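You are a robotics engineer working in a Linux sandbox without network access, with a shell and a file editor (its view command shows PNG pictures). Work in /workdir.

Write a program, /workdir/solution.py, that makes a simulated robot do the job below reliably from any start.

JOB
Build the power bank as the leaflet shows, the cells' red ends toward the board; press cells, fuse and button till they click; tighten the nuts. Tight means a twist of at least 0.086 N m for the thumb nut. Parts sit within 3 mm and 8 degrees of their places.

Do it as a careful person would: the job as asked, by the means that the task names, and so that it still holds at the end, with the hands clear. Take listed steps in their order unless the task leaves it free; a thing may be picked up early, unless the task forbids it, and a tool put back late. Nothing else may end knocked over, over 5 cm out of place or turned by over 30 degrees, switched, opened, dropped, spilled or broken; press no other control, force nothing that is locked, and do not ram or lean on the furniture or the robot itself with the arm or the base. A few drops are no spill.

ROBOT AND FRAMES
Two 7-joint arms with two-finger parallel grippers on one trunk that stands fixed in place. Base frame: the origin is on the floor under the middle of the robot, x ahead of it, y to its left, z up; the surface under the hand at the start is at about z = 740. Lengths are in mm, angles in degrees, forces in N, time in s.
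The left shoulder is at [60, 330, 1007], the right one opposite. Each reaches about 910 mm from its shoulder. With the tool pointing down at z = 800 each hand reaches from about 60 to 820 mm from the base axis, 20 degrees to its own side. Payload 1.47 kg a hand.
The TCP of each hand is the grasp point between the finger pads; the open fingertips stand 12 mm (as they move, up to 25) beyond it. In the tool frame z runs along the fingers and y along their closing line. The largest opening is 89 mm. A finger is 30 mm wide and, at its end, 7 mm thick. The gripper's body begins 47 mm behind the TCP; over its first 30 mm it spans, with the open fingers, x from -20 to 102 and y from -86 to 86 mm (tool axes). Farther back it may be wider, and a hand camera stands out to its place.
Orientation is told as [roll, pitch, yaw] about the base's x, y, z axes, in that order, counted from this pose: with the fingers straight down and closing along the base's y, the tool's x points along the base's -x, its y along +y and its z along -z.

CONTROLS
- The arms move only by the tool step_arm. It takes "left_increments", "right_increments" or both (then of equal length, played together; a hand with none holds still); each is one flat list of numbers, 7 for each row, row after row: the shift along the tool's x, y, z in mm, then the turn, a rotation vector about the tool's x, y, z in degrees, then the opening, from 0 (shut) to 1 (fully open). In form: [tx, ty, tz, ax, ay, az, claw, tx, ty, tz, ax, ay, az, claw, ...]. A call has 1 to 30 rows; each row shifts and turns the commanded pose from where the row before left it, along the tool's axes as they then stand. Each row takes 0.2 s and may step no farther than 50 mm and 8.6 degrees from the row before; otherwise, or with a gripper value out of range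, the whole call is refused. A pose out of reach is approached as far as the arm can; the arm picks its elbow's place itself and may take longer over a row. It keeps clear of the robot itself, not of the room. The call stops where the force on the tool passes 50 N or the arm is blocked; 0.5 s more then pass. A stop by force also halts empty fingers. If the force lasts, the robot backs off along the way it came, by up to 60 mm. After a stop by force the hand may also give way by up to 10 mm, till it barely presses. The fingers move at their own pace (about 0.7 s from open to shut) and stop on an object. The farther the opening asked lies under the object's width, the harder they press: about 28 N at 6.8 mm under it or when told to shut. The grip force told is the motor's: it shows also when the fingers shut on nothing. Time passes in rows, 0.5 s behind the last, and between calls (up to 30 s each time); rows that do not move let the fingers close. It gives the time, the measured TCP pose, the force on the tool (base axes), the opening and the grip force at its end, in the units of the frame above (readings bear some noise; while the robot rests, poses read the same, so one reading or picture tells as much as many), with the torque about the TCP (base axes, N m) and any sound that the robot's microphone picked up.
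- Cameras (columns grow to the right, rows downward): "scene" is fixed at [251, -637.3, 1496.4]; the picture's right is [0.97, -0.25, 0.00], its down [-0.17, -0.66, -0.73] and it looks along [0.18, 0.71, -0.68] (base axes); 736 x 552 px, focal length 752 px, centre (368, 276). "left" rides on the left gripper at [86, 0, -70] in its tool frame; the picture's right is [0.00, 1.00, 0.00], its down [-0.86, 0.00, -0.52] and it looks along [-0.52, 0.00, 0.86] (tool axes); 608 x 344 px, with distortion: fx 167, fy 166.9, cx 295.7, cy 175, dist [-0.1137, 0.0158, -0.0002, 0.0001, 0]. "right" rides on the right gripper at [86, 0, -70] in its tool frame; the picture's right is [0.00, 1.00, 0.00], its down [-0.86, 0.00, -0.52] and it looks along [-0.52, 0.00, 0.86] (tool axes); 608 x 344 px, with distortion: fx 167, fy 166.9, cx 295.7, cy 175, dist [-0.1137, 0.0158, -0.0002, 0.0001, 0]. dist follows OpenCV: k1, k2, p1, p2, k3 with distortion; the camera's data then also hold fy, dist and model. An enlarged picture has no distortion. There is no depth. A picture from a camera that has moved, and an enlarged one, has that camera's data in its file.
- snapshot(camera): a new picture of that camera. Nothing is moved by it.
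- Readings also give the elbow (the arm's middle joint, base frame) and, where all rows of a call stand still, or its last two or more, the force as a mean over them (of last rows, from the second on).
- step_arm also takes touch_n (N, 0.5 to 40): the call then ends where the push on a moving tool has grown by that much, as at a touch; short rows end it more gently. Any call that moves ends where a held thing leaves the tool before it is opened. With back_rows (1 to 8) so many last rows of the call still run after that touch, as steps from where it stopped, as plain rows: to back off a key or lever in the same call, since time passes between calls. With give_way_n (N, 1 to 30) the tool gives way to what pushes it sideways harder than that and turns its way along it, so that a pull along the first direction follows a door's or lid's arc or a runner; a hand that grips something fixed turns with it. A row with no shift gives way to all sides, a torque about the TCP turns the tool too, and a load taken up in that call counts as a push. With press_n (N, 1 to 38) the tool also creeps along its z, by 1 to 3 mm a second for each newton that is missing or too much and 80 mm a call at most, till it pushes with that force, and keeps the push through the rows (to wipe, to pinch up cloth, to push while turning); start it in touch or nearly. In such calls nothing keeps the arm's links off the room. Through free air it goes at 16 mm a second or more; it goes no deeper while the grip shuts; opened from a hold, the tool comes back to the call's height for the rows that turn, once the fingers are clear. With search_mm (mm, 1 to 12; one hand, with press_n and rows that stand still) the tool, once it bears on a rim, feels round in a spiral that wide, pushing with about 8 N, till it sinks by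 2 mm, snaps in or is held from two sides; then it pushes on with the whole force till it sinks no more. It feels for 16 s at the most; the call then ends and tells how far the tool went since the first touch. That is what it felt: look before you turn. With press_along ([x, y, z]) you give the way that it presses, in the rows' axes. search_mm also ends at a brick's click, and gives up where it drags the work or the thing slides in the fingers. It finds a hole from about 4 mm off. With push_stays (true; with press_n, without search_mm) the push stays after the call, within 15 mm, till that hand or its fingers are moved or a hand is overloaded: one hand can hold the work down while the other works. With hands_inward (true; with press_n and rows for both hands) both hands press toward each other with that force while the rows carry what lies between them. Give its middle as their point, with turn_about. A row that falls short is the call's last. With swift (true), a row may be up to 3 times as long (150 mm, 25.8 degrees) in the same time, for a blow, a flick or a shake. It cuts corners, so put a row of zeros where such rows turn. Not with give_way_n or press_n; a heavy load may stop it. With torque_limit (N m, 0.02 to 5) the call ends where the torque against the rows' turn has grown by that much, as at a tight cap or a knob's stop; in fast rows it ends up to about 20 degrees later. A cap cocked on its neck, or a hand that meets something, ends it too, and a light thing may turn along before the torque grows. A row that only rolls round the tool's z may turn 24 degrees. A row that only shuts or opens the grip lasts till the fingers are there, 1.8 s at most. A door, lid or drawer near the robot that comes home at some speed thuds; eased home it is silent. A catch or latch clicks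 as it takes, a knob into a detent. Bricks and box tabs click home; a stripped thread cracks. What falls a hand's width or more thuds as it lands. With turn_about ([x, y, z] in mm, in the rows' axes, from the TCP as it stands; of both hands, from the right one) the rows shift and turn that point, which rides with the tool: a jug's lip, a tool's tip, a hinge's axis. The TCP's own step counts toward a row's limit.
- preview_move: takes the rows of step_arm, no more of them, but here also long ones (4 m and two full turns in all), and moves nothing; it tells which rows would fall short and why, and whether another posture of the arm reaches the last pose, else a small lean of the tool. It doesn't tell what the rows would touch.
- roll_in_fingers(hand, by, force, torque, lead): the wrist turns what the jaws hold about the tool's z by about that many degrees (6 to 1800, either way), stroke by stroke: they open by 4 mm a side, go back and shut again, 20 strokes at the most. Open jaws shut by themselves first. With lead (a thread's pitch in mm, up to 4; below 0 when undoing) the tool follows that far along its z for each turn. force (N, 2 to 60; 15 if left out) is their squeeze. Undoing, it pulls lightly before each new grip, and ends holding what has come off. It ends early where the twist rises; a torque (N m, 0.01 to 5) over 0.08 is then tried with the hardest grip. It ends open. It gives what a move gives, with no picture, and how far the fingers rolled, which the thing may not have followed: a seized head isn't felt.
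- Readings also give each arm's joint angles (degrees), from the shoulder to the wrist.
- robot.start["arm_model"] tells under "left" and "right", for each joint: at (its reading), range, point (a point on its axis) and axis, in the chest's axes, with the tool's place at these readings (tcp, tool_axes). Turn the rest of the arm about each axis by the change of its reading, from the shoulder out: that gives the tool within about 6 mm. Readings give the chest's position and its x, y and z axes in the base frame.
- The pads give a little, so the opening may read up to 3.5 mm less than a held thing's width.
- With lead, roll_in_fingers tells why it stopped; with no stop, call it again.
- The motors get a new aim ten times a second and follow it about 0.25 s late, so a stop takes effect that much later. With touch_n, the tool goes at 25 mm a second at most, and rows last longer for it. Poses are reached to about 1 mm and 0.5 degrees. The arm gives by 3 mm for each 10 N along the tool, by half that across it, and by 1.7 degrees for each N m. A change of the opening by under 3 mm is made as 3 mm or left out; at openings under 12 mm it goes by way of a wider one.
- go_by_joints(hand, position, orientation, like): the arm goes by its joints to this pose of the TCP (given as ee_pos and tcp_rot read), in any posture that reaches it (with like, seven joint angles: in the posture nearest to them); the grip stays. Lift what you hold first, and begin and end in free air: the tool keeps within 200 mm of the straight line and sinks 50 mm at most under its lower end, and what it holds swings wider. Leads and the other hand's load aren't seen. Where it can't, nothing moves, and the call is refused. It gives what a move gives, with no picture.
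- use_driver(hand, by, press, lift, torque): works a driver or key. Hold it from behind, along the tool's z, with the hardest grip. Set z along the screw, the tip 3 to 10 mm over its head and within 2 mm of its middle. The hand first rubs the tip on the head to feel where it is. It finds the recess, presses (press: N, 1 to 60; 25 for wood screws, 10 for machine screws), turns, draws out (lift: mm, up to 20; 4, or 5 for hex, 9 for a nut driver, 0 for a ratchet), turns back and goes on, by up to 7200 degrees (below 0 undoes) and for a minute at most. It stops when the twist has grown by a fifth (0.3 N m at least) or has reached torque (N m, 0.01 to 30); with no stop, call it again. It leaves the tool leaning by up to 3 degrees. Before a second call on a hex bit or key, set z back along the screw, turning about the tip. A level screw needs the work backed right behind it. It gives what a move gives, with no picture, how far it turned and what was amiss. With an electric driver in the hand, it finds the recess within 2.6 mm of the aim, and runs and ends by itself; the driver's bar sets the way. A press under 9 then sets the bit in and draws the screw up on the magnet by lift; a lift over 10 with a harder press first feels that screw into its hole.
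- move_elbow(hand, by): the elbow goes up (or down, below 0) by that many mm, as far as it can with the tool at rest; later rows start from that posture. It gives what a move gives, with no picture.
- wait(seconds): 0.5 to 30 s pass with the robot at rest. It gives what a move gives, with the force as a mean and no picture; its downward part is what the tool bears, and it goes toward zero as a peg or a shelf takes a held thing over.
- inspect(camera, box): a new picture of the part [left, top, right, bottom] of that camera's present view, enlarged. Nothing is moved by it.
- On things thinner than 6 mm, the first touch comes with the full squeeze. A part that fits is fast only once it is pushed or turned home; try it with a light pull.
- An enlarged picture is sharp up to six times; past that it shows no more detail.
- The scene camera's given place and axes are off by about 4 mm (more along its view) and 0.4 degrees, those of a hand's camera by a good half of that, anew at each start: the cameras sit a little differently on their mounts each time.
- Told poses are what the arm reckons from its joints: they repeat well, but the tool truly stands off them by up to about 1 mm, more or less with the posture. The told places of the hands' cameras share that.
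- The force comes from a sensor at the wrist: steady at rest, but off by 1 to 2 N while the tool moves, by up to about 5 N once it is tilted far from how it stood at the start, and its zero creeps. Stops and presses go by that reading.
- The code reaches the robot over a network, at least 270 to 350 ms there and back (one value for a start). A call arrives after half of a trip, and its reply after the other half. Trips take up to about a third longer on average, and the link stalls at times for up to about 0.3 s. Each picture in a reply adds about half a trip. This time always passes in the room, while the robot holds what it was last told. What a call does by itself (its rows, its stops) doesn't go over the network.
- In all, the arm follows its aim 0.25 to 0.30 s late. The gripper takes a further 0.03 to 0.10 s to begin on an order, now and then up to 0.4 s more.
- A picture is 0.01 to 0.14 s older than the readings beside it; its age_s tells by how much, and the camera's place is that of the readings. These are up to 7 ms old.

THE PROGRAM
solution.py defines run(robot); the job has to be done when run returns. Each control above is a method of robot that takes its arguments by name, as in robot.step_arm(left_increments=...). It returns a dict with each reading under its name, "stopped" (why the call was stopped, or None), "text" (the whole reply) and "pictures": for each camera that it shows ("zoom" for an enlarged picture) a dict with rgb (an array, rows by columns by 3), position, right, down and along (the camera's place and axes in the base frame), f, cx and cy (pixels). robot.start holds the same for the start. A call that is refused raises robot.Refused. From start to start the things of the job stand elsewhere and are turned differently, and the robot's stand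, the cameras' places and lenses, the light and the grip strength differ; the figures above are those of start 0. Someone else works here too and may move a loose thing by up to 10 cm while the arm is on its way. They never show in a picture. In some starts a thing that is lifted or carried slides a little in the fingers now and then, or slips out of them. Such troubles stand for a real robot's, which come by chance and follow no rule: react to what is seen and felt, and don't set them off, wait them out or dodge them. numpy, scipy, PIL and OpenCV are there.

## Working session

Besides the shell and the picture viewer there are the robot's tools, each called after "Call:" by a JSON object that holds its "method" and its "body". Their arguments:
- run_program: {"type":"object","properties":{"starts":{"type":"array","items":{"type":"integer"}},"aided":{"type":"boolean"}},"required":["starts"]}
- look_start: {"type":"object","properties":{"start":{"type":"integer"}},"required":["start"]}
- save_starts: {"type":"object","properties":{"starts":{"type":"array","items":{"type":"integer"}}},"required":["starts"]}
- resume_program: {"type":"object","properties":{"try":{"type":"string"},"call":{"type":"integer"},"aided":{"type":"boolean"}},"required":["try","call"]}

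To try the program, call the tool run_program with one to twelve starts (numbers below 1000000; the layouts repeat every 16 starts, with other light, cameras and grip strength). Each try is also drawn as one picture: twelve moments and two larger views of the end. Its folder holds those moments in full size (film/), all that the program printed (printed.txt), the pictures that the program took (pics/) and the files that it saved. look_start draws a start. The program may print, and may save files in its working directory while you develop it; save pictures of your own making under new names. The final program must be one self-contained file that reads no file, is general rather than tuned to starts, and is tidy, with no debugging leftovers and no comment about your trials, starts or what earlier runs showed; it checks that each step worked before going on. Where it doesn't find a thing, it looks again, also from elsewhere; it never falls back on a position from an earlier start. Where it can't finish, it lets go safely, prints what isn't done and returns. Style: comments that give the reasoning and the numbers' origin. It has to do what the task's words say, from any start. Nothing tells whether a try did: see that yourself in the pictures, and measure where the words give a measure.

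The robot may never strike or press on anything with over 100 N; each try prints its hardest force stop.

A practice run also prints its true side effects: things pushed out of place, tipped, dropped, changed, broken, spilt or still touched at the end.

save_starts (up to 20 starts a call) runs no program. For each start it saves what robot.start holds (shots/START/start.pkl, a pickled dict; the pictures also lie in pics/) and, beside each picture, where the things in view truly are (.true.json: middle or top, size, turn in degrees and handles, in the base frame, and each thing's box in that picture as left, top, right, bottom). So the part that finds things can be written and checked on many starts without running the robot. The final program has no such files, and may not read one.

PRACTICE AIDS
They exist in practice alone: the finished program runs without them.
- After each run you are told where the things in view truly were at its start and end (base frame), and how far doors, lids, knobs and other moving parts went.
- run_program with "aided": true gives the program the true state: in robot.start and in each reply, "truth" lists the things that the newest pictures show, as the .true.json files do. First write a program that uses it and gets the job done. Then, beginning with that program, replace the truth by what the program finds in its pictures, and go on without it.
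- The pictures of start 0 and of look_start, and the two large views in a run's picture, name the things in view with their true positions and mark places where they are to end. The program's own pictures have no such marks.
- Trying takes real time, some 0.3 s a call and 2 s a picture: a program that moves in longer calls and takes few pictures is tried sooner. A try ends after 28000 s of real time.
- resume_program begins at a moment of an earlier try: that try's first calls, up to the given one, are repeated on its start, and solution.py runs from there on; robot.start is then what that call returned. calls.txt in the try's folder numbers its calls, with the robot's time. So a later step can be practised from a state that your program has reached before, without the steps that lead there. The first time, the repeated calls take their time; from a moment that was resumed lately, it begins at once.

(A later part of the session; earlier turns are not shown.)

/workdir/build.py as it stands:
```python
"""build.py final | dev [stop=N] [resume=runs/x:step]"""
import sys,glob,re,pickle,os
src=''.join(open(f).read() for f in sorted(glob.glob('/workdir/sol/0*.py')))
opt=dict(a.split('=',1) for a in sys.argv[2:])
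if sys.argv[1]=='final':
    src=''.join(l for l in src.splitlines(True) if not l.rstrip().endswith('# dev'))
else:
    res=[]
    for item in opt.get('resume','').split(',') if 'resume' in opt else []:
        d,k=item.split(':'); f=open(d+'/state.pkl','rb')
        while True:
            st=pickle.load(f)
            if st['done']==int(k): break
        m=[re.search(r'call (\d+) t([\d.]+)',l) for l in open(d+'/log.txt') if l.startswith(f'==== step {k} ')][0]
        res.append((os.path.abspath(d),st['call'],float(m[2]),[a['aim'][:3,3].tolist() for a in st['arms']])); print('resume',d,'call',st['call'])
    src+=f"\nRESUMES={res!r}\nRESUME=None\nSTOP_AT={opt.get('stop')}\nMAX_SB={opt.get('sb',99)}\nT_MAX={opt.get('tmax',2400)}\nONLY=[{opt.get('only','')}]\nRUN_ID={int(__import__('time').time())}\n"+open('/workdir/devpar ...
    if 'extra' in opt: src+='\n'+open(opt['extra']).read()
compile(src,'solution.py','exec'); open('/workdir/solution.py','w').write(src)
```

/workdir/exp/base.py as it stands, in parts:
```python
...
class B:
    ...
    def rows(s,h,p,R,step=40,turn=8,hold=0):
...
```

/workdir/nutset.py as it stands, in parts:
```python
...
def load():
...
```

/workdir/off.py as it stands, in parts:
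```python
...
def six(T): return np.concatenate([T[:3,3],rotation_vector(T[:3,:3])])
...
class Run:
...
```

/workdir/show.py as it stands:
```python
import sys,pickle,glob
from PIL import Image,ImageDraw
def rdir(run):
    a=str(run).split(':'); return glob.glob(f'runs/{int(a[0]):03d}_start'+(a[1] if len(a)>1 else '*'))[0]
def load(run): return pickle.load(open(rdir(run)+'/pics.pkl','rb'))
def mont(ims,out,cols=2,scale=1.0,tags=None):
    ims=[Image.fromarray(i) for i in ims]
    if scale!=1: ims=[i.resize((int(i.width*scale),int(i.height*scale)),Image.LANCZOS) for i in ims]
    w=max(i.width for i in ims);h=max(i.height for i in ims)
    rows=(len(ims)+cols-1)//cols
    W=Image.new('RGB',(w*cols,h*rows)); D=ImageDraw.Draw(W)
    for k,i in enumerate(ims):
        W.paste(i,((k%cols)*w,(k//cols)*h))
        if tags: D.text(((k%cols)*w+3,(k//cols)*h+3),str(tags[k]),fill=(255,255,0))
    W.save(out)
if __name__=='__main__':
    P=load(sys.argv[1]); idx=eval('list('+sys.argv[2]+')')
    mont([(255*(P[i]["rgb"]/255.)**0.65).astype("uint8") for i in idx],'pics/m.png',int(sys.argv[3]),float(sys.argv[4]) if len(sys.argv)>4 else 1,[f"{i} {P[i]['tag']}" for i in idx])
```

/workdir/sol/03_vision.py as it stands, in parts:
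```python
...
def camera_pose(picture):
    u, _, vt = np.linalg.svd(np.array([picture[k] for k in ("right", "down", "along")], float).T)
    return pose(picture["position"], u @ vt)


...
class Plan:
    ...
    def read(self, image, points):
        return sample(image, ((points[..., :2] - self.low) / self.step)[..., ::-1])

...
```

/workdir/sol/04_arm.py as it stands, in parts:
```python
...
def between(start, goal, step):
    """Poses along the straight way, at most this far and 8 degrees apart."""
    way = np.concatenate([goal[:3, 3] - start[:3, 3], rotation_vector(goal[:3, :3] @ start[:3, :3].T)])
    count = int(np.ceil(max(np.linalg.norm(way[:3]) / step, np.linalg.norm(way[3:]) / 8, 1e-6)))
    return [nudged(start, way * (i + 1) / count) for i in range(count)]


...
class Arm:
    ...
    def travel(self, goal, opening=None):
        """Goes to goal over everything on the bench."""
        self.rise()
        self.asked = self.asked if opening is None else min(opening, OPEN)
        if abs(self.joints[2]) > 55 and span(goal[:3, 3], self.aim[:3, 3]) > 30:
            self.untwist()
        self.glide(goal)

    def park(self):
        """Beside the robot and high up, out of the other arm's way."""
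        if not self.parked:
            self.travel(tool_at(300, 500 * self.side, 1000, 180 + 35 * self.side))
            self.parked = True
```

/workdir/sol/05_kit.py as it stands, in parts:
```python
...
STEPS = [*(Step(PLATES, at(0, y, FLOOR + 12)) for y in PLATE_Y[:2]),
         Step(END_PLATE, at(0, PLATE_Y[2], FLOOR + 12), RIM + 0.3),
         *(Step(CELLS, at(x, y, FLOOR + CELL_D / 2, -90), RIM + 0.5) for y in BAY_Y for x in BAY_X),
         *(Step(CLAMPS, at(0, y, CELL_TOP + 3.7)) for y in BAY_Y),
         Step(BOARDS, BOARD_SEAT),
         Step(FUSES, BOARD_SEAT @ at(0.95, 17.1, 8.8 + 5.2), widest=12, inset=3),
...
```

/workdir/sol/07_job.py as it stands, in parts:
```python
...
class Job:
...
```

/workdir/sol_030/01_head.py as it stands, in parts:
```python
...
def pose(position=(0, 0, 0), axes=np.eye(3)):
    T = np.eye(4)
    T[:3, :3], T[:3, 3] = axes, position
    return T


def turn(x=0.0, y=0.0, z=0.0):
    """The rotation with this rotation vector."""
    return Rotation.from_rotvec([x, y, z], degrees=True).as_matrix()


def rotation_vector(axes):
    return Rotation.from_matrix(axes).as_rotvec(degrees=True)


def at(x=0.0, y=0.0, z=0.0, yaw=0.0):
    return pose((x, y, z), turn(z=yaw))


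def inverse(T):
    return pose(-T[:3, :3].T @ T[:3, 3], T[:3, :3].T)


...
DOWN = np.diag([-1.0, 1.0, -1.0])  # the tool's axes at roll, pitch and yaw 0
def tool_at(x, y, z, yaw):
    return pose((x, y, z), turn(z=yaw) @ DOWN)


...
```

```bash
cd /workdir; cat > t33.py <<'E'
from off import *
for run in sys.argv[1:]:
    r=Run(run); last={}; rows={'left':[],'right':[]}
    for i,rep in enumerate(r.R):
        for h in('left','right'):
            if h+'_ee_pos' in rep: last[h]=(pose(rep[h+'_ee_pos'],Rotation.from_euler('xyz',rep[h+'_tcp_rot'],degrees=True).as_matrix()@DOWN),rep[h+'_joint angles'])
        if i in r.hands and 'zoom' in rep.get('pictures',{}):
            h=r.hands[i]
            if not rows[h] or np.abs(rows[h][-1][0]-last[h][0]).max()>1: rows[h].append((last[h][0],camera_pose(rep['pictures']['zoom']),last[h][1],i))
    for h,rs in rows.items():
        if len(rs)<12: continue
        R=np.array([x[0] for x in rs]); C=np.array([x[1] for x in rs]); q=np.radians([x[2] for x in rs])
        d=C[:,:3,3]-R[:,:3,3]
        p=(R[:,:3,3]-[480,0,850])/200
        for name,F in (('const',np.ones((len(rs),1))),('lin pos',np.c_[np.ones(len(rs)),p]),('sin q',np.c_[np.ones(len(rs)),np.sin(q[:,:6]),np.cos(q[:,:6])])):
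            A=np.concatenate([np.hstack([R[k,:3,:3],np.kron(np.eye(3),F[k][None])]) for k in range(len(rs))])
            x,*_=np.linalg.lstsq(np.vstack([A,1e-3*np.eye(A.shape[1])[3:]]),np.r_[d.ravel(),np.zeros(A.shape[1]-3)],rcond=None)
            res=(d.ravel()-A@x).reshape(-1,3)
            print(run,h,len(rs),name,'mount',x[:3],'base',x[3::F.shape[1]] if name!='sin q' else '','res',res.std(0))
        rot=np.array([six(inverse(a)@b)[3:] for a,b in zip(R,C)]); print('   rot mean',rot.mean(0),'sd',rot.std(0))
E
ls runs | grep 029; python3 t33.py 29:26 29:34 29:36 29:38 2>&1 | tail -40
```

```text
029_start32
029_start33
029_start34
029_start36
029_start37
029_start38
029_start39
029_start42
Traceback (most recent call last):
  File "/workdir/t33.py", line 3, in <module>
    r=Run(run); last={}; rows={'left':[],'right':[]}
  File "/workdir/off.py", line 19, in __init__
    s.d=rdir(run); s.R=_all(s.d+'/replies.pkl'); s.states=_all(s.d+'/state.pkl')
        ~~~~^^^^^
  File "/workdir/show.py", line 4, in rdir
    a=str(run).split(':'); return glob.glob(f'runs/{int(a[0]):03d}_start'+(a[1] if len(a)>1 else '*'))[0]
                                  ~~~~~~~~~~~~~~~~~~~~~~~~~~~~~~~~~~~~~~~~~~~~~~~~~~~~~~~~~~~~~~~~~~~~^^^
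IndexError: list index out of range
```

```bash
cd /workdir; python3 t33.py 29:32 29:34 29:36 29:38 2>&1 | tail -40
```

```text
29:32 left 70 const mount [ 85.68  -0.01 -70.24] base [0.12 0.38 0.41] res [0.25 0.27 0.21]
29:32 left 70 lin pos mount [ 85.71  -0.   -70.25] base [0.09 0.39 0.42] res [0.24 0.27 0.21]
29:32 left 70 sin q mount [ 85.7   -0.01 -72.87] base  res [0.2  0.26 0.19]
   rot mean [-24.42 -24.36  87.64] sd [0.05 0.06 0.07]
29:32 right 74 const mount [ 85.62   0.02 -70.7 ] base [-0.18  0.54 -0.52] res [0.25 0.28 0.24]
29:32 right 74 lin pos mount [ 85.62   0.01 -70.71] base [-0.22  0.53 -0.57] res [0.24 0.28 0.24]
29:32 right 74 sin q mount [ 85.61  -0.02 -72.85] base  res [0.23 0.25 0.22]
   rot mean [-24.42 -24.45  87.62] sd [0.05 0.06 0.05]
29:34 left 47 const mount [ 85.53  -0.05 -70.55] base [-0.33  0.04  0.12] res [0.26 0.24 0.2 ]
29:34 left 47 lin pos mount [ 85.51  -0.01 -70.75] base [-0.3   0.06 -0.06] res [0.23 0.23 0.19]
29:34 left 47 sin q mount [ 85.47   0.09 -72.46] base  res [0.22 0.2  0.17]
   rot mean [-24.46 -24.41  87.54] sd [0.05 0.06 0.05]
29:34 right 35 const mount [ 85.56   0.07 -62.69] base [-0.49 -0.35  7.51] res [0.27 0.32 0.26]
29:34 right 35 lin pos mount [ 85.54   0.04 -66.11] base [-0.44 -0.29  4.06] res [0.26 0.29 0.25]
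29:34 right 35 sin q mount [ 85.63  -0.03 -67.03] base  res [0.23 0.27 0.2 ]
   rot mean [-24.37 -24.42  87.54] sd [0.07 0.06 0.06]
29:36 left 74 const mount [ 85.7    0.04 -70.66] base [ 0.08 -0.26 -0.02] res [0.26 0.24 0.23]
29:36 left 74 lin pos mount [ 85.69   0.05 -70.58] base [ 0.01 -0.2   0.03] res [0.25 0.23 0.22]
29:36 left 74 sin q mount [ 85.66   0.09 -74.6 ] base  res [0.24 0.21 0.2 ]
   rot mean [-24.44 -24.44  87.55] sd [0.05 0.06 0.05]
29:36 right 70 const mount [ 85.59  -0.04 -70.22] base [ 0.56 -0.27  0.04] res [0.24 0.31 0.27]
29:36 right 70 lin pos mount [ 85.61  -0.04 -70.19] base [ 0.53 -0.29  0.1 ] res [0.23 0.31 0.25]
29:36 right 70 sin q mount [ 85.64   0.03 -71.58] base  res [0.21 0.28 0.23]
   rot mean [-24.35 -24.44  87.56] sd [0.07 0.05 0.08]
29:38 left 24 const mount [ 85.59  -0.19 -43.33] base [-0.07  0.42 27.5 ] res [0.36 0.28 0.22]
29:38 left 24 lin pos mount [ 85.66  -0.19 -38.83] base [-0.03  0.43 32.  ] res [0.29 0.27 0.22]
29:38 left 24 sin q mount [ 85.57  -0.07 -42.38] base  res [0.2  0.22 0.17]
   rot mean [-24.35 -24.35  87.55] sd [0.08 0.06 0.07]
29:38 right 69 const mount [ 85.67  -0.   -70.9 ] base [-0.76  0.49 -0.76] res [0.24 0.31 0.32]
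29:38 right 69 lin pos mount [ 85.66   0.03 -71.03] base [-0.76  0.46 -0.91] res [0.23 0.29 0.31]
29:38 right 69 sin q mount [ 85.69   0.01 -67.58] base  res [0.22 0.28 0.29]
   rot mean [-24.42 -24.32  87.58] sd [0.08 0.06 0.05]
```

```bash
cd /workdir; cat > x32.py <<'E'
def _build(self):
    arm = self.arms[0]; self.arms[1].park(); arm.travel(tool_at(450, -70, 900, 180))
    cmd = arm.aim.copy(); out = []; rng = np.random.default_rng(1)
    def go(goal, tag, step=40, **o):
        nonlocal cmd
        poses = [cmd] + between(cmd, goal, step); rows = []
        for s in (inverse(a) @ b for a, b in zip(poses, poses[1:])):
            rows += [float(v) for v in (*s[:3, 3], *rotation_vector(s[:3, :3]), 1.0)]
        arm.read(arm.robot.step_arm(right_increments=rows, **o)); cmd = goal
        p = arm.robot.inspect(camera='right', box=[250, 150, 352, 208])['pictures']['zoom']
        out.append((tag, cmd, arm.tool, camera_pose(p), arm.joints)); _pk.dump(out, open('track.pkl', 'wb'))
    base = cmd.copy()
    for i in range(14): go(at(*rng.normal(0, 25, 3)) @ base, 'rand')
    for i in range(10): go(at(y=0.3) @ cmd, 'y+')
    for i in range(6): go(at(y=-0.3) @ cmd, 'y-')
    for i in range(10): go(at(x=0.3) @ cmd, 'x+')
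    for i in range(4): go(cmd, 'still')
    for i in range(6):
        go(at(*rng.normal(0, 25, 2)) @ base, 'up')
        go(at(z=-30) @ cmd, 'down', 5, touch_n=3)
        go(at(z=-8) @ cmd, 'down2', 1.2, touch_n=3)
    self.done = list(STEPS)
Job.build = _build
E
python3 build.py dev extra=x32.py
```

```text
(no output)
```

Call:
{"method": "run_program", "body": {"starts": [0,1]}}

```text
start 0: the program ran to its end; ended at 122 s after 127 calls; force stops 0; side effects: none; picture: runs/032_start0/film.png
truly, at the start (base frame, mm): contact plate middle [278.0, 135.0, 755.0], turned -90.0 degrees; contact plate middle [278.0, 95.0, 755.0], turned -90.0 degrees; contact plate middle [278.0, 55.0, 755.0], turned -90.0 degrees; cell clamp middle [468.0, 178.0, 744.0], turned 154.0 degrees; cell clamp middle [498.0, -167.0, 744.0], turned 146.0 degrees; circuit board middle [386.0, -135.0, 750.0], turned -142.0 degrees; clear cover middle [523.0, 55.0, 756.0], turned -90.0 degrees; blue cell middle [610.0, 182.0, 749.0], turned -16.0 degrees; blue cell middle [385.0, 272.0, 754.0], turned 108.0 degrees; blue cell middle [224.0, 212.0, 749.0], turned 52.0 degrees; blue cell middle [308.0, 184.0, 749.0], turned -11.0 degrees; orange fuse middle [493.0, -107.0, 743.0], turned -41.0 degrees; red button cap middle [345.0, 64.0, 747.0], turned 132.0 degrees; thumb nut middle [320.0, -108.0, 745.0], turned 75.0 degrees; thumb nut middle [264.0, -138.0, 745.0], turned -120.0 degrees; thumb nut middle [262.0, -61.0, 745.0], turned -178.0 degrees
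truly, at the end (base frame, mm): contact plate middle [278.0, 135.0, 755.0], turned -90.0 degrees; contact plate middle [278.0, 95.0, 755.0], turned -90.0 degrees; contact plate middle [278.0, 55.0, 755.0], turned -90.0 degrees; cell clamp middle [468.0, 178.0, 744.0], turned 154.0 degrees; cell clamp middle [498.0, -167.0, 744.0], turned 146.0 degrees; circuit board middle [386.0, -135.0, 750.0], turned -142.0 degrees; clear cover middle [523.0, 55.0, 756.0], turned -90.0 degrees; blue cell middle [610.0, 182.0, 749.0], turned -16.0 degrees; blue cell middle [385.0, 272.0, 754.0], turned 108.0 degrees; blue cell middle [224.0, 212.0, 749.0], turned 52.0 degrees; blue cell middle [308.0, 184.0, 749.0], turned -11.0 degrees; orange fuse middle [493.0, -107.0, 743.0], turned -41.0 degrees; red button cap middle [345.0, 64.0, 747.0], turned 132.0 degrees; thumb nut middle [320.0, -108.0, 745.0], turned 75.0 degrees; thumb nut middle [264.0, -138.0, 745.0], turned -120.0 degrees; thumb nut middle [262.0, -61.0, 745.0], turned -178.0 degrees
Stopped: the right arm fell short.
The power bank is built.

start 1: the program ran to its end; ended at 134 s after 127 calls; force stops 0; side effects: none; picture: runs/032_start1/film.png
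truly, at the start (base frame, mm): contact plate middle [428.0, -15.0, 755.0], turned -90.0 degrees; contact plate middle [428.0, -55.0, 755.0], turned -90.0 degrees; contact plate middle [428.0, -95.0, 755.0], turned -90.0 degrees; cell clamp middle [468.0, -260.0, 744.0], turned 123.0 degrees; cell clamp middle [355.0, -194.0, 744.0], turned 7.0 degrees; circuit board middle [747.0, -258.0, 750.0], turned 26.0 degrees; clear cover middle [673.0, -95.0, 756.0], turned -90.0 degrees; blue cell middle [693.0, 91.0, 749.0], turned 99.0 degrees; blue cell middle [490.0, -55.0, 749.0], turned 80.0 degrees; blue cell middle [530.0, 53.0, 751.0], turned -154.0 degrees; blue cell middle [384.0, 110.0, 749.0], turned -78.0 degrees; orange fuse middle [630.0, -92.0, 743.0], turned 87.0 degrees; red button cap middle [550.0, -305.0, 746.0], turned -113.0 degrees; thumb nut middle [649.0, -225.0, 745.0], turned 90.0 degrees; thumb nut middle [620.0, -340.0, 745.0], turned -78.0 degrees; thumb nut middle [355.0, 0.0, 745.0], turned -25.0 degrees
truly, at the end (base frame, mm): contact plate middle [428.0, -15.0, 755.0], turned -90.0 degrees; contact plate middle [428.0, -55.0, 755.0], turned -90.0 degrees; contact plate middle [428.0, -95.0, 755.0], turned -90.0 degrees; cell clamp middle [468.0, -260.0, 744.0], turned 123.0 degrees; cell clamp middle [355.0, -194.0, 744.0], turned 7.0 degrees; circuit board middle [747.0, -258.0, 750.0], turned 26.0 degrees; clear cover middle [673.0, -95.0, 756.0], turned -90.0 degrees; blue cell middle [693.0, 91.0, 749.0], turned 99.0 degrees; blue cell middle [490.0, -55.0, 749.0], turned 80.0 degrees; blue cell middle [530.0, 53.0, 751.0], turned -154.0 degrees; blue cell middle [384.0, 110.0, 749.0], turned -78.0 degrees; orange fuse middle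 [630.0, -92.0, 743.0], turned 87.0 degrees; red button cap middle [550.0, -305.0, 746.0], turned -113.0 degrees; thumb nut middle [649.0, -225.0, 745.0], turned 90.0 degrees; thumb nut middle [620.0, -340.0, 745.0], turned -78.0 degrees; thumb nut middle [355.0, 0.0, 745.0], turned -25.0 degrees
Stopped: the right arm fell short.
The power bank is built.
```

```bash
cd /workdir; cat > t34.py <<'E'
from off import *
for s in (0,1):
    out=pickle.load(open(f'runs/032_start{s}/track.pkl','rb'))
    M=pose((85.65,0,-70.5),turn(-24.41,-24.41,87.58))
    print('start',s)
    for tag,cmd,R,C,q in out:
        C=C@inverse(M)
        print('%-6s'%tag,cmd[:3,3],'C-cmd',C[:3,3]-cmd[:3,3],rotation_vector(C[:3,:3]@cmd[:3,:3].T),'R-C',R[:3,3]-C[:3,3])
E
python3 t34.py
```

```text
start 0
rand   [458.74 -49.56 908.06] C-cmd [-1.02  0.53 -0.86] [-0.16  0.12  0.08] R-C [ 0.68 -0.17  0.2 ]
rand   [417.52 -47.47 910.96] C-cmd [-0.84  0.06 -1.08] [-0.1  -0.1  -0.02] R-C [0.42 0.01 0.22]
rand   [436.68 -55.57 908.91] C-cmd [-0.67  0.36 -0.14] [-0.12 -0.03 -0.03] R-C [0.69 0.31 0.53]
rand   [457.45 -69.39 913.47] C-cmd [-0.65 -0.49 -0.89] [-0.11 -0.03 -0.04] R-C [0.7  0.28 0.42]
rand   [431.69 -74.17 887.75] C-cmd [-0.76 -0.27 -0.4 ] [-0.11 -0.05 -0.  ] R-C [0.97 0.14 0.55]
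rand   [465.07 -69.11 892.49] C-cmd [-0.18 -0.79 -0.49] [-0.12 -0.02 -0.04] R-C [0.91 0.59 0.6 ]
rand   [430.55 -76.53 900.  ] C-cmd [-0.86 -0.28 -0.43] [-0.12 -0.1  -0.03] R-C [ 0.51 -0.39  0.73]
rand   [443.21 -37.75 924.97] C-cmd [-1.  -0.3 -1.2] [-0.13 -0.03 -0.01] R-C [ 0.79 -0.05  0.43]
rand   [ 382.32 -117.33  895.43] C-cmd [-0.66 -0.44 -0.43] [-0.09 -0.08 -0.04] R-C [ 0.93 -0.73  0.5 ]
rand   [439.55 -64.76 905.23] C-cmd [-0.25 -0.08 -0.55] [-0.13 -0.02 -0.02] R-C [ 0.8  -0.36 -0.69]
rand   [503.05 -97.9  890.36] C-cmd [-0.04 -0.57 -0.58] [-0.11 -0.03 -0.06] R-C [0.9  0.17 0.52]
rand   [501.17 -53.93 916.38] C-cmd [-0.55  0.17 -0.51] [-0.14 -0.04 -0.01] R-C [ 0.89 -0.84  0.23]
rand   [ 437.25 -111.3   903.99] C-cmd [-0.51 -1.01 -0.55] [-0.1  -0.06 -0.08] R-C [ 0.56 -0.19  0.47]
rand   [ 452.83 -100.78  882.72] C-cmd [-0.25 -0.31 -0.8 ] [-0.12 -0.01 -0.04] R-C [ 0.73 -0.01  0.38]
y+     [ 452.83 -100.48  882.72] C-cmd [-0.32 -0.71 -0.74] [-0.11 -0.03 -0.04] R-C [ 0.7  -0.21  0.52]
y+     [ 452.83 -100.18  882.72] C-cmd [-0.31 -0.31 -0.75] [-0.1  -0.04 -0.03] R-C [0.89 0.09 0.43]
y+     [452.83 -99.88 882.72] C-cmd [-0.31 -0.6  -0.75] [-0.1  -0.04 -0.03] R-C [ 0.89 -0.02  0.43]
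y+     [452.83 -99.58 882.72] C-cmd [-0.31 -0.9  -0.75] [-0.1  -0.04 -0.03] R-C [ 0.89 -0.02  0.43]
y+     [452.83 -99.28 882.72] C-cmd [ 0.09 -0.16 -0.76] [-0.12 -0.04 -0.01] R-C [ 0.58 -0.16  0.34]
y+     [452.83 -98.98 882.72] C-cmd [ 0.1  -0.54 -0.76] [-0.12 -0.04 -0.02] R-C [ 0.58 -0.18  0.34]
y+     [452.83 -98.68 882.72] C-cmd [ 0.1  -0.84 -0.76] [-0.12 -0.04 -0.02] R-C [ 0.58 -0.18  0.34]
y+     [452.83 -98.38 882.72] C-cmd [-0.81  0.04 -0.75] [-0.13 -0.04 -0.02] R-C [0.59 0.14 0.53]
y+     [452.83 -98.08 882.72] C-cmd [-0.81 -0.24 -0.75] [-0.13 -0.04 -0.03] R-C [0.69 0.02 0.53]
y+     [452.83 -97.78 882.72] C-cmd [-0.81 -0.54 -0.75] [-0.13 -0.04 -0.03] R-C [0.69 0.02 0.53]
y-     [452.83 -98.08 882.72] C-cmd [-0.81 -0.24 -0.75] [-0.13 -0.04 -0.03] R-C [0.69 0.02 0.53]
y-     [452.83 -98.38 882.72] C-cmd [-0.81  0.06 -0.75] [-0.13 -0.04 -0.03] R-C [0.69 0.02 0.53]
y-     [452.83 -98.68 882.72] C-cmd [-0.8  -0.61 -0.77] [-0.12 -0.05 -0.04] R-C [ 0.68 -0.11  0.25]
y-     [452.83 -98.98 882.72] C-cmd [-0.8  -0.23 -0.86] [-0.12 -0.04 -0.03] R-C [ 0.58 -0.09  0.34]
y-     [452.83 -99.28 882.72] C-cmd [-0.02 -0.28 -0.85] [-0.11 -0.03 -0.05] R-C [ 0.89 -0.24  0.23]
y-     [452.83 -99.58 882.72] C-cmd [-0.11  0.01 -0.85] [-0.11 -0.04 -0.05] R-C [ 0.99 -0.12  0.13]
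x+     [453.13 -99.58 882.72] C-cmd [-0.41  0.01 -0.85] [-0.11 -0.04 -0.05] R-C [ 0.99 -0.12  0.13]
x+     [453.43 -99.58 882.72] C-cmd [-0.71  0.01 -0.85] [-0.11 -0.04 -0.05] R-C [ 0.99 -0.12  0.13]
x+     [453.73 -99.58 882.72] C-cmd [-1.01  0.01 -0.85] [-0.11 -0.04 -0.05] R-C [ 0.99 -0.12  0.13]
x+     [454.03 -99.58 882.72] C-cmd [-0.11 -0.07 -0.85] [-0.09 -0.04 -0.05] R-C [ 0.69 -0.15  0.63]
x+     [454.33 -99.58 882.72] C-cmd [-0.41 -0.08 -0.86] [-0.1  -0.04 -0.04] R-C [ 0.58 -0.04  0.54]
x+     [454.63 -99.58 882.72] C-cmd [-0.71 -0.08 -0.86] [-0.1  -0.04 -0.05] R-C [ 0.58 -0.04  0.54]
x+     [454.93 -99.58 882.72] C-cmd [-0.2  -0.31 -0.67] [-0.12 -0.05 -0.04] R-C [ 0.87 -0.51  0.35]
x+     [455.23 -99.58 882.72] C-cmd [-0.59 -0.32 -0.68] [-0.12 -0.06 -0.04] R-C [ 0.87 -0.4   0.26]
x+     [455.53 -99.58 882.72] C-cmd [-0.89 -0.33 -0.68] [-0.12 -0.05 -0.03] R-C [ 0.87 -0.39  0.26]
x+     [455.83 -99.58 882.72] C-cmd [-0.12 -0.59 -0.64] [-0.11 -0.03 -0.05] R-C [ 0.7  -0.33  0.42]
still  [455.83 -99.58 882.72] C-cmd [-0.22 -0.5  -0.65] [-0.11 -0.03 -0.04] R-C [ 0.69 -0.11  0.43]
still  [455.83 -99.58 882.72] C-cmd [-0.22 -0.5  -0.64] [-0.11 -0.03 -0.04] R-C [ 0.7  -0.11  0.42]
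still  [455.83 -99.58 882.72] C-cmd [-0.22 -0.5  -0.64] [-0.11 -0.03 -0.04] R-C [ 0.69 -0.11  0.43]
still  [455.83 -99.58 882.72] C-cmd [-0.22 -0.5  -0.64] [-0.11 -0.03 -0.04] R-C [ 0.69 -0.11  0.43]
up     [448.3  -93.72 899.8 ] C-cmd [-0.53 -0.5  -0.7 ] [-0.1  -0.08 -0.01] R-C [ 0.63 -0.09 -0.3 ]
down   [448.3  -93.72 869.8 ] C-cmd [-1.   -0.61 -0.52] [-0.12 -0.03 -0.02] R-C [1.2  0.22 0.62]
down2  [448.3  -93.72 861.8 ] C-cmd [-0.7  -0.43 -0.22] [-0.13 -0.03 -0.01] R-C [ 0.7  -0.15  0.02]
up     [447.64 -67.71 899.8 ] C-cmd [-0.9  -0.59 -0.47] [-0.12 -0.06 -0.04] R-C [ 0.66 -0.1   0.07]
down   [447.64 -67.71 869.8 ] C-cmd [-0.76 -0.74 -1.1 ] [-0.14 -0.01 -0.02] R-C [ 0.72 -0.05  0.5 ]
down2  [447.64 -67.71 861.8 ] C-cmd [-0.34 -0.48 -0.22] [-0.12 -0.03 -0.04] R-C [0.8  0.1  0.22]
up     [450.99 -82.76 899.8 ] C-cmd [-1.27 -0.61 -0.35] [-0.1  -0.05 -0.05] R-C [ 0.98 -0.14  0.75]
down   [450.99 -82.76 869.8 ] C-cmd [-0.91 -0.27  0.1 ] [-0.14 -0.01 -0.04] R-C [ 0.82 -0.17  0.3 ]
down2  [450.99 -82.76 861.8 ] C-cmd [-0.89 -0.06 -0.02] [-0.13 -0.03 -0.03] R-C [ 0.9  -0.18  0.52]
up     [464.94 -47.82 899.8 ] C-cmd [-0.53 -0.05  0.17] [-0.14 -0.04 -0.01] R-C [ 0.99 -0.03  0.63]
down   [464.94 -47.82 869.8 ] C-cmd [-0.95 -0.19  0.1 ] [-0.13 -0.02 -0.03] R-C [ 1.01 -0.08  0.5 ]
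down2  [464.94 -47.82 861.8 ] C-cmd [-0.73 -0.31  0.77] [-0.13 -0.04 -0.03] R-C [ 0.49 -0.37  0.43]
up     [458.12 -90.56 899.8 ] C-cmd [-1.51 -0.71  0.37] [-0.1  -0.04 -0.05] R-C [ 0.39 -0.34  0.33]
down   [458.12 -90.56 869.8 ] C-cmd [-1.12 -0.47  0.48] [-0.13 -0.03 -0.03] R-C [0.8  0.23 0.82]
down2  [458.12 -90.56 861.8 ] C-cmd [-0.92 -0.13  0.48] [-0.11 -0.03 -0.03] R-C [ 0.8  -0.31  0.52]
up     [468.39 -82.64 899.8 ] C-cmd [-0.68 -0.28  1.27] [-0.13 -0.03 -0.03] R-C [ 0.29 -0.18 -0.47]
down   [468.39 -82.64 869.8 ] C-cmd [-0.47 -0.05  0.96] [-0.12 -0.04 -0.05] R-C [ 0.58 -0.02  0.24]
down2  [468.39 -82.64 861.8 ] C-cmd [-0.97  0.19  1.36] [-0.13 -0.04 -0.02] R-C [ 0.68 -0.26  0.14]
start 1
rand   [458.14 -49.26 908.31] C-cmd [ 0.21 -0.65 -0.77] [ 0.08 -0.14  0.04] R-C [-0.45  0.41  0.06]
rand   [416.92 -47.17 911.21] C-cmd [ 1.02 -0.17 -0.97] [ 0.08 -0.14  0.06] R-C [-0.45  0.74  0.36]
rand   [436.08 -55.27 909.16] C-cmd [ 0.56 -0.51 -0.91] [ 0.11 -0.13  0.04] R-C [-0.54  0.68  0.75]
rand   [456.85 -69.09 913.72] C-cmd [ 0.99 -0.6  -0.08] [ 0.11 -0.14  0.06] R-C [-0.85  1.19  0.56]
rand   [431.09 -73.87 888.  ] C-cmd [1.25 0.16 0.76] [ 0.09 -0.13  0.05] R-C [-0.34  0.71  0.45]
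rand   [464.47 -68.81 892.74] C-cmd [ 0.46  0.26 -0.78] [ 0.06 -0.13  0.05] R-C [-0.53  0.55  0.34]
rand   [429.95 -76.23 900.25] C-cmd [ 0.49 -0.09 -0.51] [ 0.07 -0.14  0.04] R-C [-0.45  0.32  0.26]
rand   [442.61 -37.45 925.22] C-cmd [ 1.13 -0.29 -0.46] [ 0.07 -0.13  0.05] R-C [-0.54  0.14  0.25]
rand   [ 381.72 -117.03  895.68] C-cmd [ 0.2   0.15 -0.05] [ 0.15 -0.28 -0.06] R-C [-0.42  0.57  0.37]
rand   [438.95 -64.46 905.48] C-cmd [ 0.36  0.42 -0.36] [ 0.05  0.05 -0.1 ] R-C [-0.61  0.23  1.37]
rand   [502.45 -97.6  890.61] C-cmd [ 0.37 -0.52 -0.19] [ 0.05  0.05 -0.11] R-C [-0.21  0.33  0.18]
rand   [500.57 -53.63 916.63] C-cmd [ 0.13 -0.49 -0.58] [ 0.03  0.06 -0.12] R-C [-0.1   0.02  0.46]
rand   [ 436.65 -111.    904.24] C-cmd [ 0.89 -0.66 -0.14] [ 0.05  0.03 -0.15] R-C [-1.44  1.56  0.21]
rand   [ 452.23 -100.48  882.97] C-cmd [ 0.78 -0.37 -0.03] [ 0.02  0.06 -0.11] R-C [-0.6   1.86  0.07]
y+     [ 452.23 -100.18  882.97] C-cmd [ 0.59 -0.59 -0.05] [ 0.03  0.05 -0.1 ] R-C [-0.51  0.47  0.58]
y+     [452.23 -99.88 882.97] C-cmd [ 0.59 -0.89 -0.05] [ 0.03  0.05 -0.09] R-C [-0.51  0.48  0.48]
y+     [452.23 -99.58 882.97] C-cmd [ 0.59 -0.03  0.05] [ 0.05  0.05 -0.12] R-C [-0.11  0.51  0.38]
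y+     [452.23 -99.28 882.97] C-cmd [ 0.59 -0.33  0.05] [ 0.04  0.05 -0.12] R-C [-0.31  0.61  0.28]
y+     [452.23 -98.98 882.97] C-cmd [ 0.59 -0.63  0.05] [ 0.04  0.05 -0.12] R-C [-0.31  0.62  0.28]
y+     [452.23 -98.68 882.97] C-cmd [ 0.59 -0.93  0.05] [ 0.04  0.05 -0.12] R-C [-0.31  0.62  0.28]
y+     [452.23 -98.38 882.97] C-cmd [ 0.29  0.18 -0.05] [ 0.05  0.05 -0.12] R-C [-0.51  0.71  0.18]
y+     [452.23 -98.08 882.97] C-cmd [ 0.29 -0.14 -0.05] [ 0.05  0.05 -0.11] R-C [-0.51  0.63  0.18]
y+     [452.23 -97.78 882.97] C-cmd [ 0.29 -0.44 -0.05] [ 0.05  0.05 -0.11] R-C [-0.51  0.63  0.18]
y+     [452.23 -97.48 882.97] C-cmd [ 0.78  0.17 -0.14] [ 0.04  0.05 -0.12] R-C [-0.41  0.41  0.37]
y-     [452.23 -97.78 882.97] C-cmd [ 0.28 -0.68 -0.13] [ 0.03  0.06 -0.1 ] R-C [-0.7   0.97  0.37]
y-     [452.23 -98.08 882.97] C-cmd [ 0.27 -0.36 -0.03] [ 0.04  0.06 -0.11] R-C [-0.7   0.65  0.26]
y-     [452.23 -98.38 882.97] C-cmd [ 0.27 -0.06 -0.13] [ 0.04  0.06 -0.11] R-C [-0.7   0.75  0.36]
y-     [452.23 -98.68 882.97] C-cmd [ 0.27  0.24 -0.13] [ 0.04  0.06 -0.11] R-C [-0.7   0.65  0.36]
y-     [452.23 -98.98 882.97] C-cmd [ 0.89 -0.56 -0.25] [ 0.03  0.04 -0.11] R-C [-0.82  0.24  0.48]
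y-     [452.23 -99.28 882.97] C-cmd [ 0.99 -0.25 -0.25] [ 0.04  0.05 -0.11] R-C [-0.91  0.24  0.48]
x+     [452.53 -99.28 882.97] C-cmd [ 0.69 -0.25 -0.25] [ 0.04  0.05 -0.11] R-C [-0.91  0.24  0.48]
x+     [452.83 -99.28 882.97] C-cmd [ 0.39 -0.25 -0.25] [ 0.04  0.05 -0.11] R-C [-0.91  0.24  0.48]
x+     [453.13 -99.28 882.97] C-cmd [ 0.78 -0.67 -0.33] [ 0.08  0.06 -0.13] R-C [-0.8   0.26  0.57]
x+     [453.43 -99.28 882.97] C-cmd [ 0.38 -0.78 -0.34] [ 0.07  0.05 -0.13] R-C [-0.81  0.57  0.67]
x+     [453.73 -99.28 882.97] C-cmd [ 0.4  -0.12 -0.36] [ 0.06  0.04 -0.11] R-C [-0.32  0.71  0.49]
x+     [454.03 -99.28 882.97] C-cmd [ 0.1  -0.13 -0.36] [ 0.05  0.04 -0.11] R-C [-0.32  0.51  0.39]
x+     [454.33 -99.28 882.97] C-cmd [-0.2  -0.12 -0.36] [ 0.06  0.04 -0.11] R-C [-0.32  0.51  0.39]
x+     [454.63 -99.28 882.97] C-cmd [ 0.61 -0.52 -0.27] [ 0.04  0.03 -0.13] R-C [-0.43  0.3   0.6 ]
x+     [454.93 -99.28 882.97] C-cmd [ 0.31 -0.53 -0.28] [ 0.03  0.03 -0.13] R-C [-0.44  0.41  0.51]
x+     [455.23 -99.28 882.97] C-cmd [-0.09 -0.53 -0.28] [ 0.03  0.03 -0.13] R-C [-0.34  0.41  0.51]
still  [455.23 -99.28 882.97] C-cmd [-0.09 -0.52 -0.27] [ 0.04  0.03 -0.13] R-C [-0.33  0.41  0.5 ]
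still  [455.23 -99.28 882.97] C-cmd [ 0.01 -0.53 -0.27] [ 0.03  0.03 -0.13] R-C [-0.43  0.41  0.5 ]
still  [455.23 -99.28 882.97] C-cmd [ 0.01 -0.53 -0.27] [ 0.03  0.03 -0.13] R-C [-0.44  0.41  0.5 ]
still  [455.23 -99.28 882.97] C-cmd [ 0.01 -0.53 -0.27] [ 0.03  0.03 -0.13] R-C [-0.43  0.41  0.5 ]
up     [447.7  -93.42 900.05] C-cmd [ 0.63  0.17 -0.45] [ 0.03  0.03 -0.11] R-C [-0.03 -0.06  0.1 ]
down   [447.7  -93.42 870.05] C-cmd [ 0.4  -0.28 -0.61] [ 0.06  0.06 -0.12] R-C [-0.6   1.    0.26]
down2  [447.7  -93.42 862.05] C-cmd [ 0.38 -0.38  0.21] [ 0.07  0.07 -0.11] R-C [-0.48  0.6   0.24]
up     [447.04 -67.41 900.05] C-cmd [ 0.3  -0.31 -0.76] [ 0.04  0.03 -0.12] R-C [-0.54  0.23  0.61]
down   [447.04 -67.41 870.05] C-cmd [ 0.88 -0.3  -0.24] [ 0.03  0.04 -0.13] R-C [-1.62  0.71  0.39]
down2  [447.04 -67.41 862.05] C-cmd [ 0.87 -0.42  0.57] [ 0.04  0.05 -0.11] R-C [-0.81  0.44  0.18]
up     [450.39 -82.46 900.05] C-cmd [ 0.95 -0.36  0.75] [ 0.04  0.03 -0.12] R-C [-0.54  0.31  0.6 ]
down   [450.39 -82.46 870.05] C-cmd [ 0.72 -0.07  0.08] [ 0.04  0.05 -0.12] R-C [-0.41  0.63  0.67]
down2  [450.39 -82.46 862.05] C-cmd [0.21 0.38 0.28] [ 0.05  0.06 -0.14] R-C [-0.4   0.58  0.47]
up     [464.34 -47.52 900.05] C-cmd [ 0.67 -0.34  0.87] [ 0.06  0.05 -0.14] R-C [-0.31  0.06  0.58]
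down   [464.34 -47.52 870.05] C-cmd [ 1.06 -0.59  0.38] [ 0.02  0.06 -0.14] R-C [-0.6   0.91  0.57]
down2  [464.34 -47.52 862.05] C-cmd [1.04 0.51 0.6 ] [ 0.06  0.07 -0.11] R-C [-0.39  0.11  0.15]
up     [457.52 -90.26 900.05] C-cmd [ 1.11 -0.08  1.25] [ 0.02  0.04 -0.12] R-C [-0.43  0.63  0.4 ]
down   [457.52 -90.26 870.05] C-cmd [ 0.3  -0.14  0.87] [ 0.04  0.04 -0.13] R-C [-0.72  0.7   0.48]
down2  [457.52 -90.26 862.05] C-cmd [ 0.68 -0.48  1.28] [ 0.05  0.06 -0.1 ] R-C [-0.4   0.53  0.27]
up     [467.79 -82.34 900.05] C-cmd [ 0.92 -0.16  1.37] [ 0.06  0.05 -0.12] R-C [-0.71  0.2  -0.12]
down   [467.79 -82.34 870.05] C-cmd [ 0.71 -0.49  0.98] [ 0.04  0.06 -0.12] R-C [-0.4   0.72  0.47]
down2  [467.79 -82.34 862.05] C-cmd [0.79 0.22 1.11] [ 0.05  0.07 -0.12] R-C [-0.58  0.71  0.44]
```

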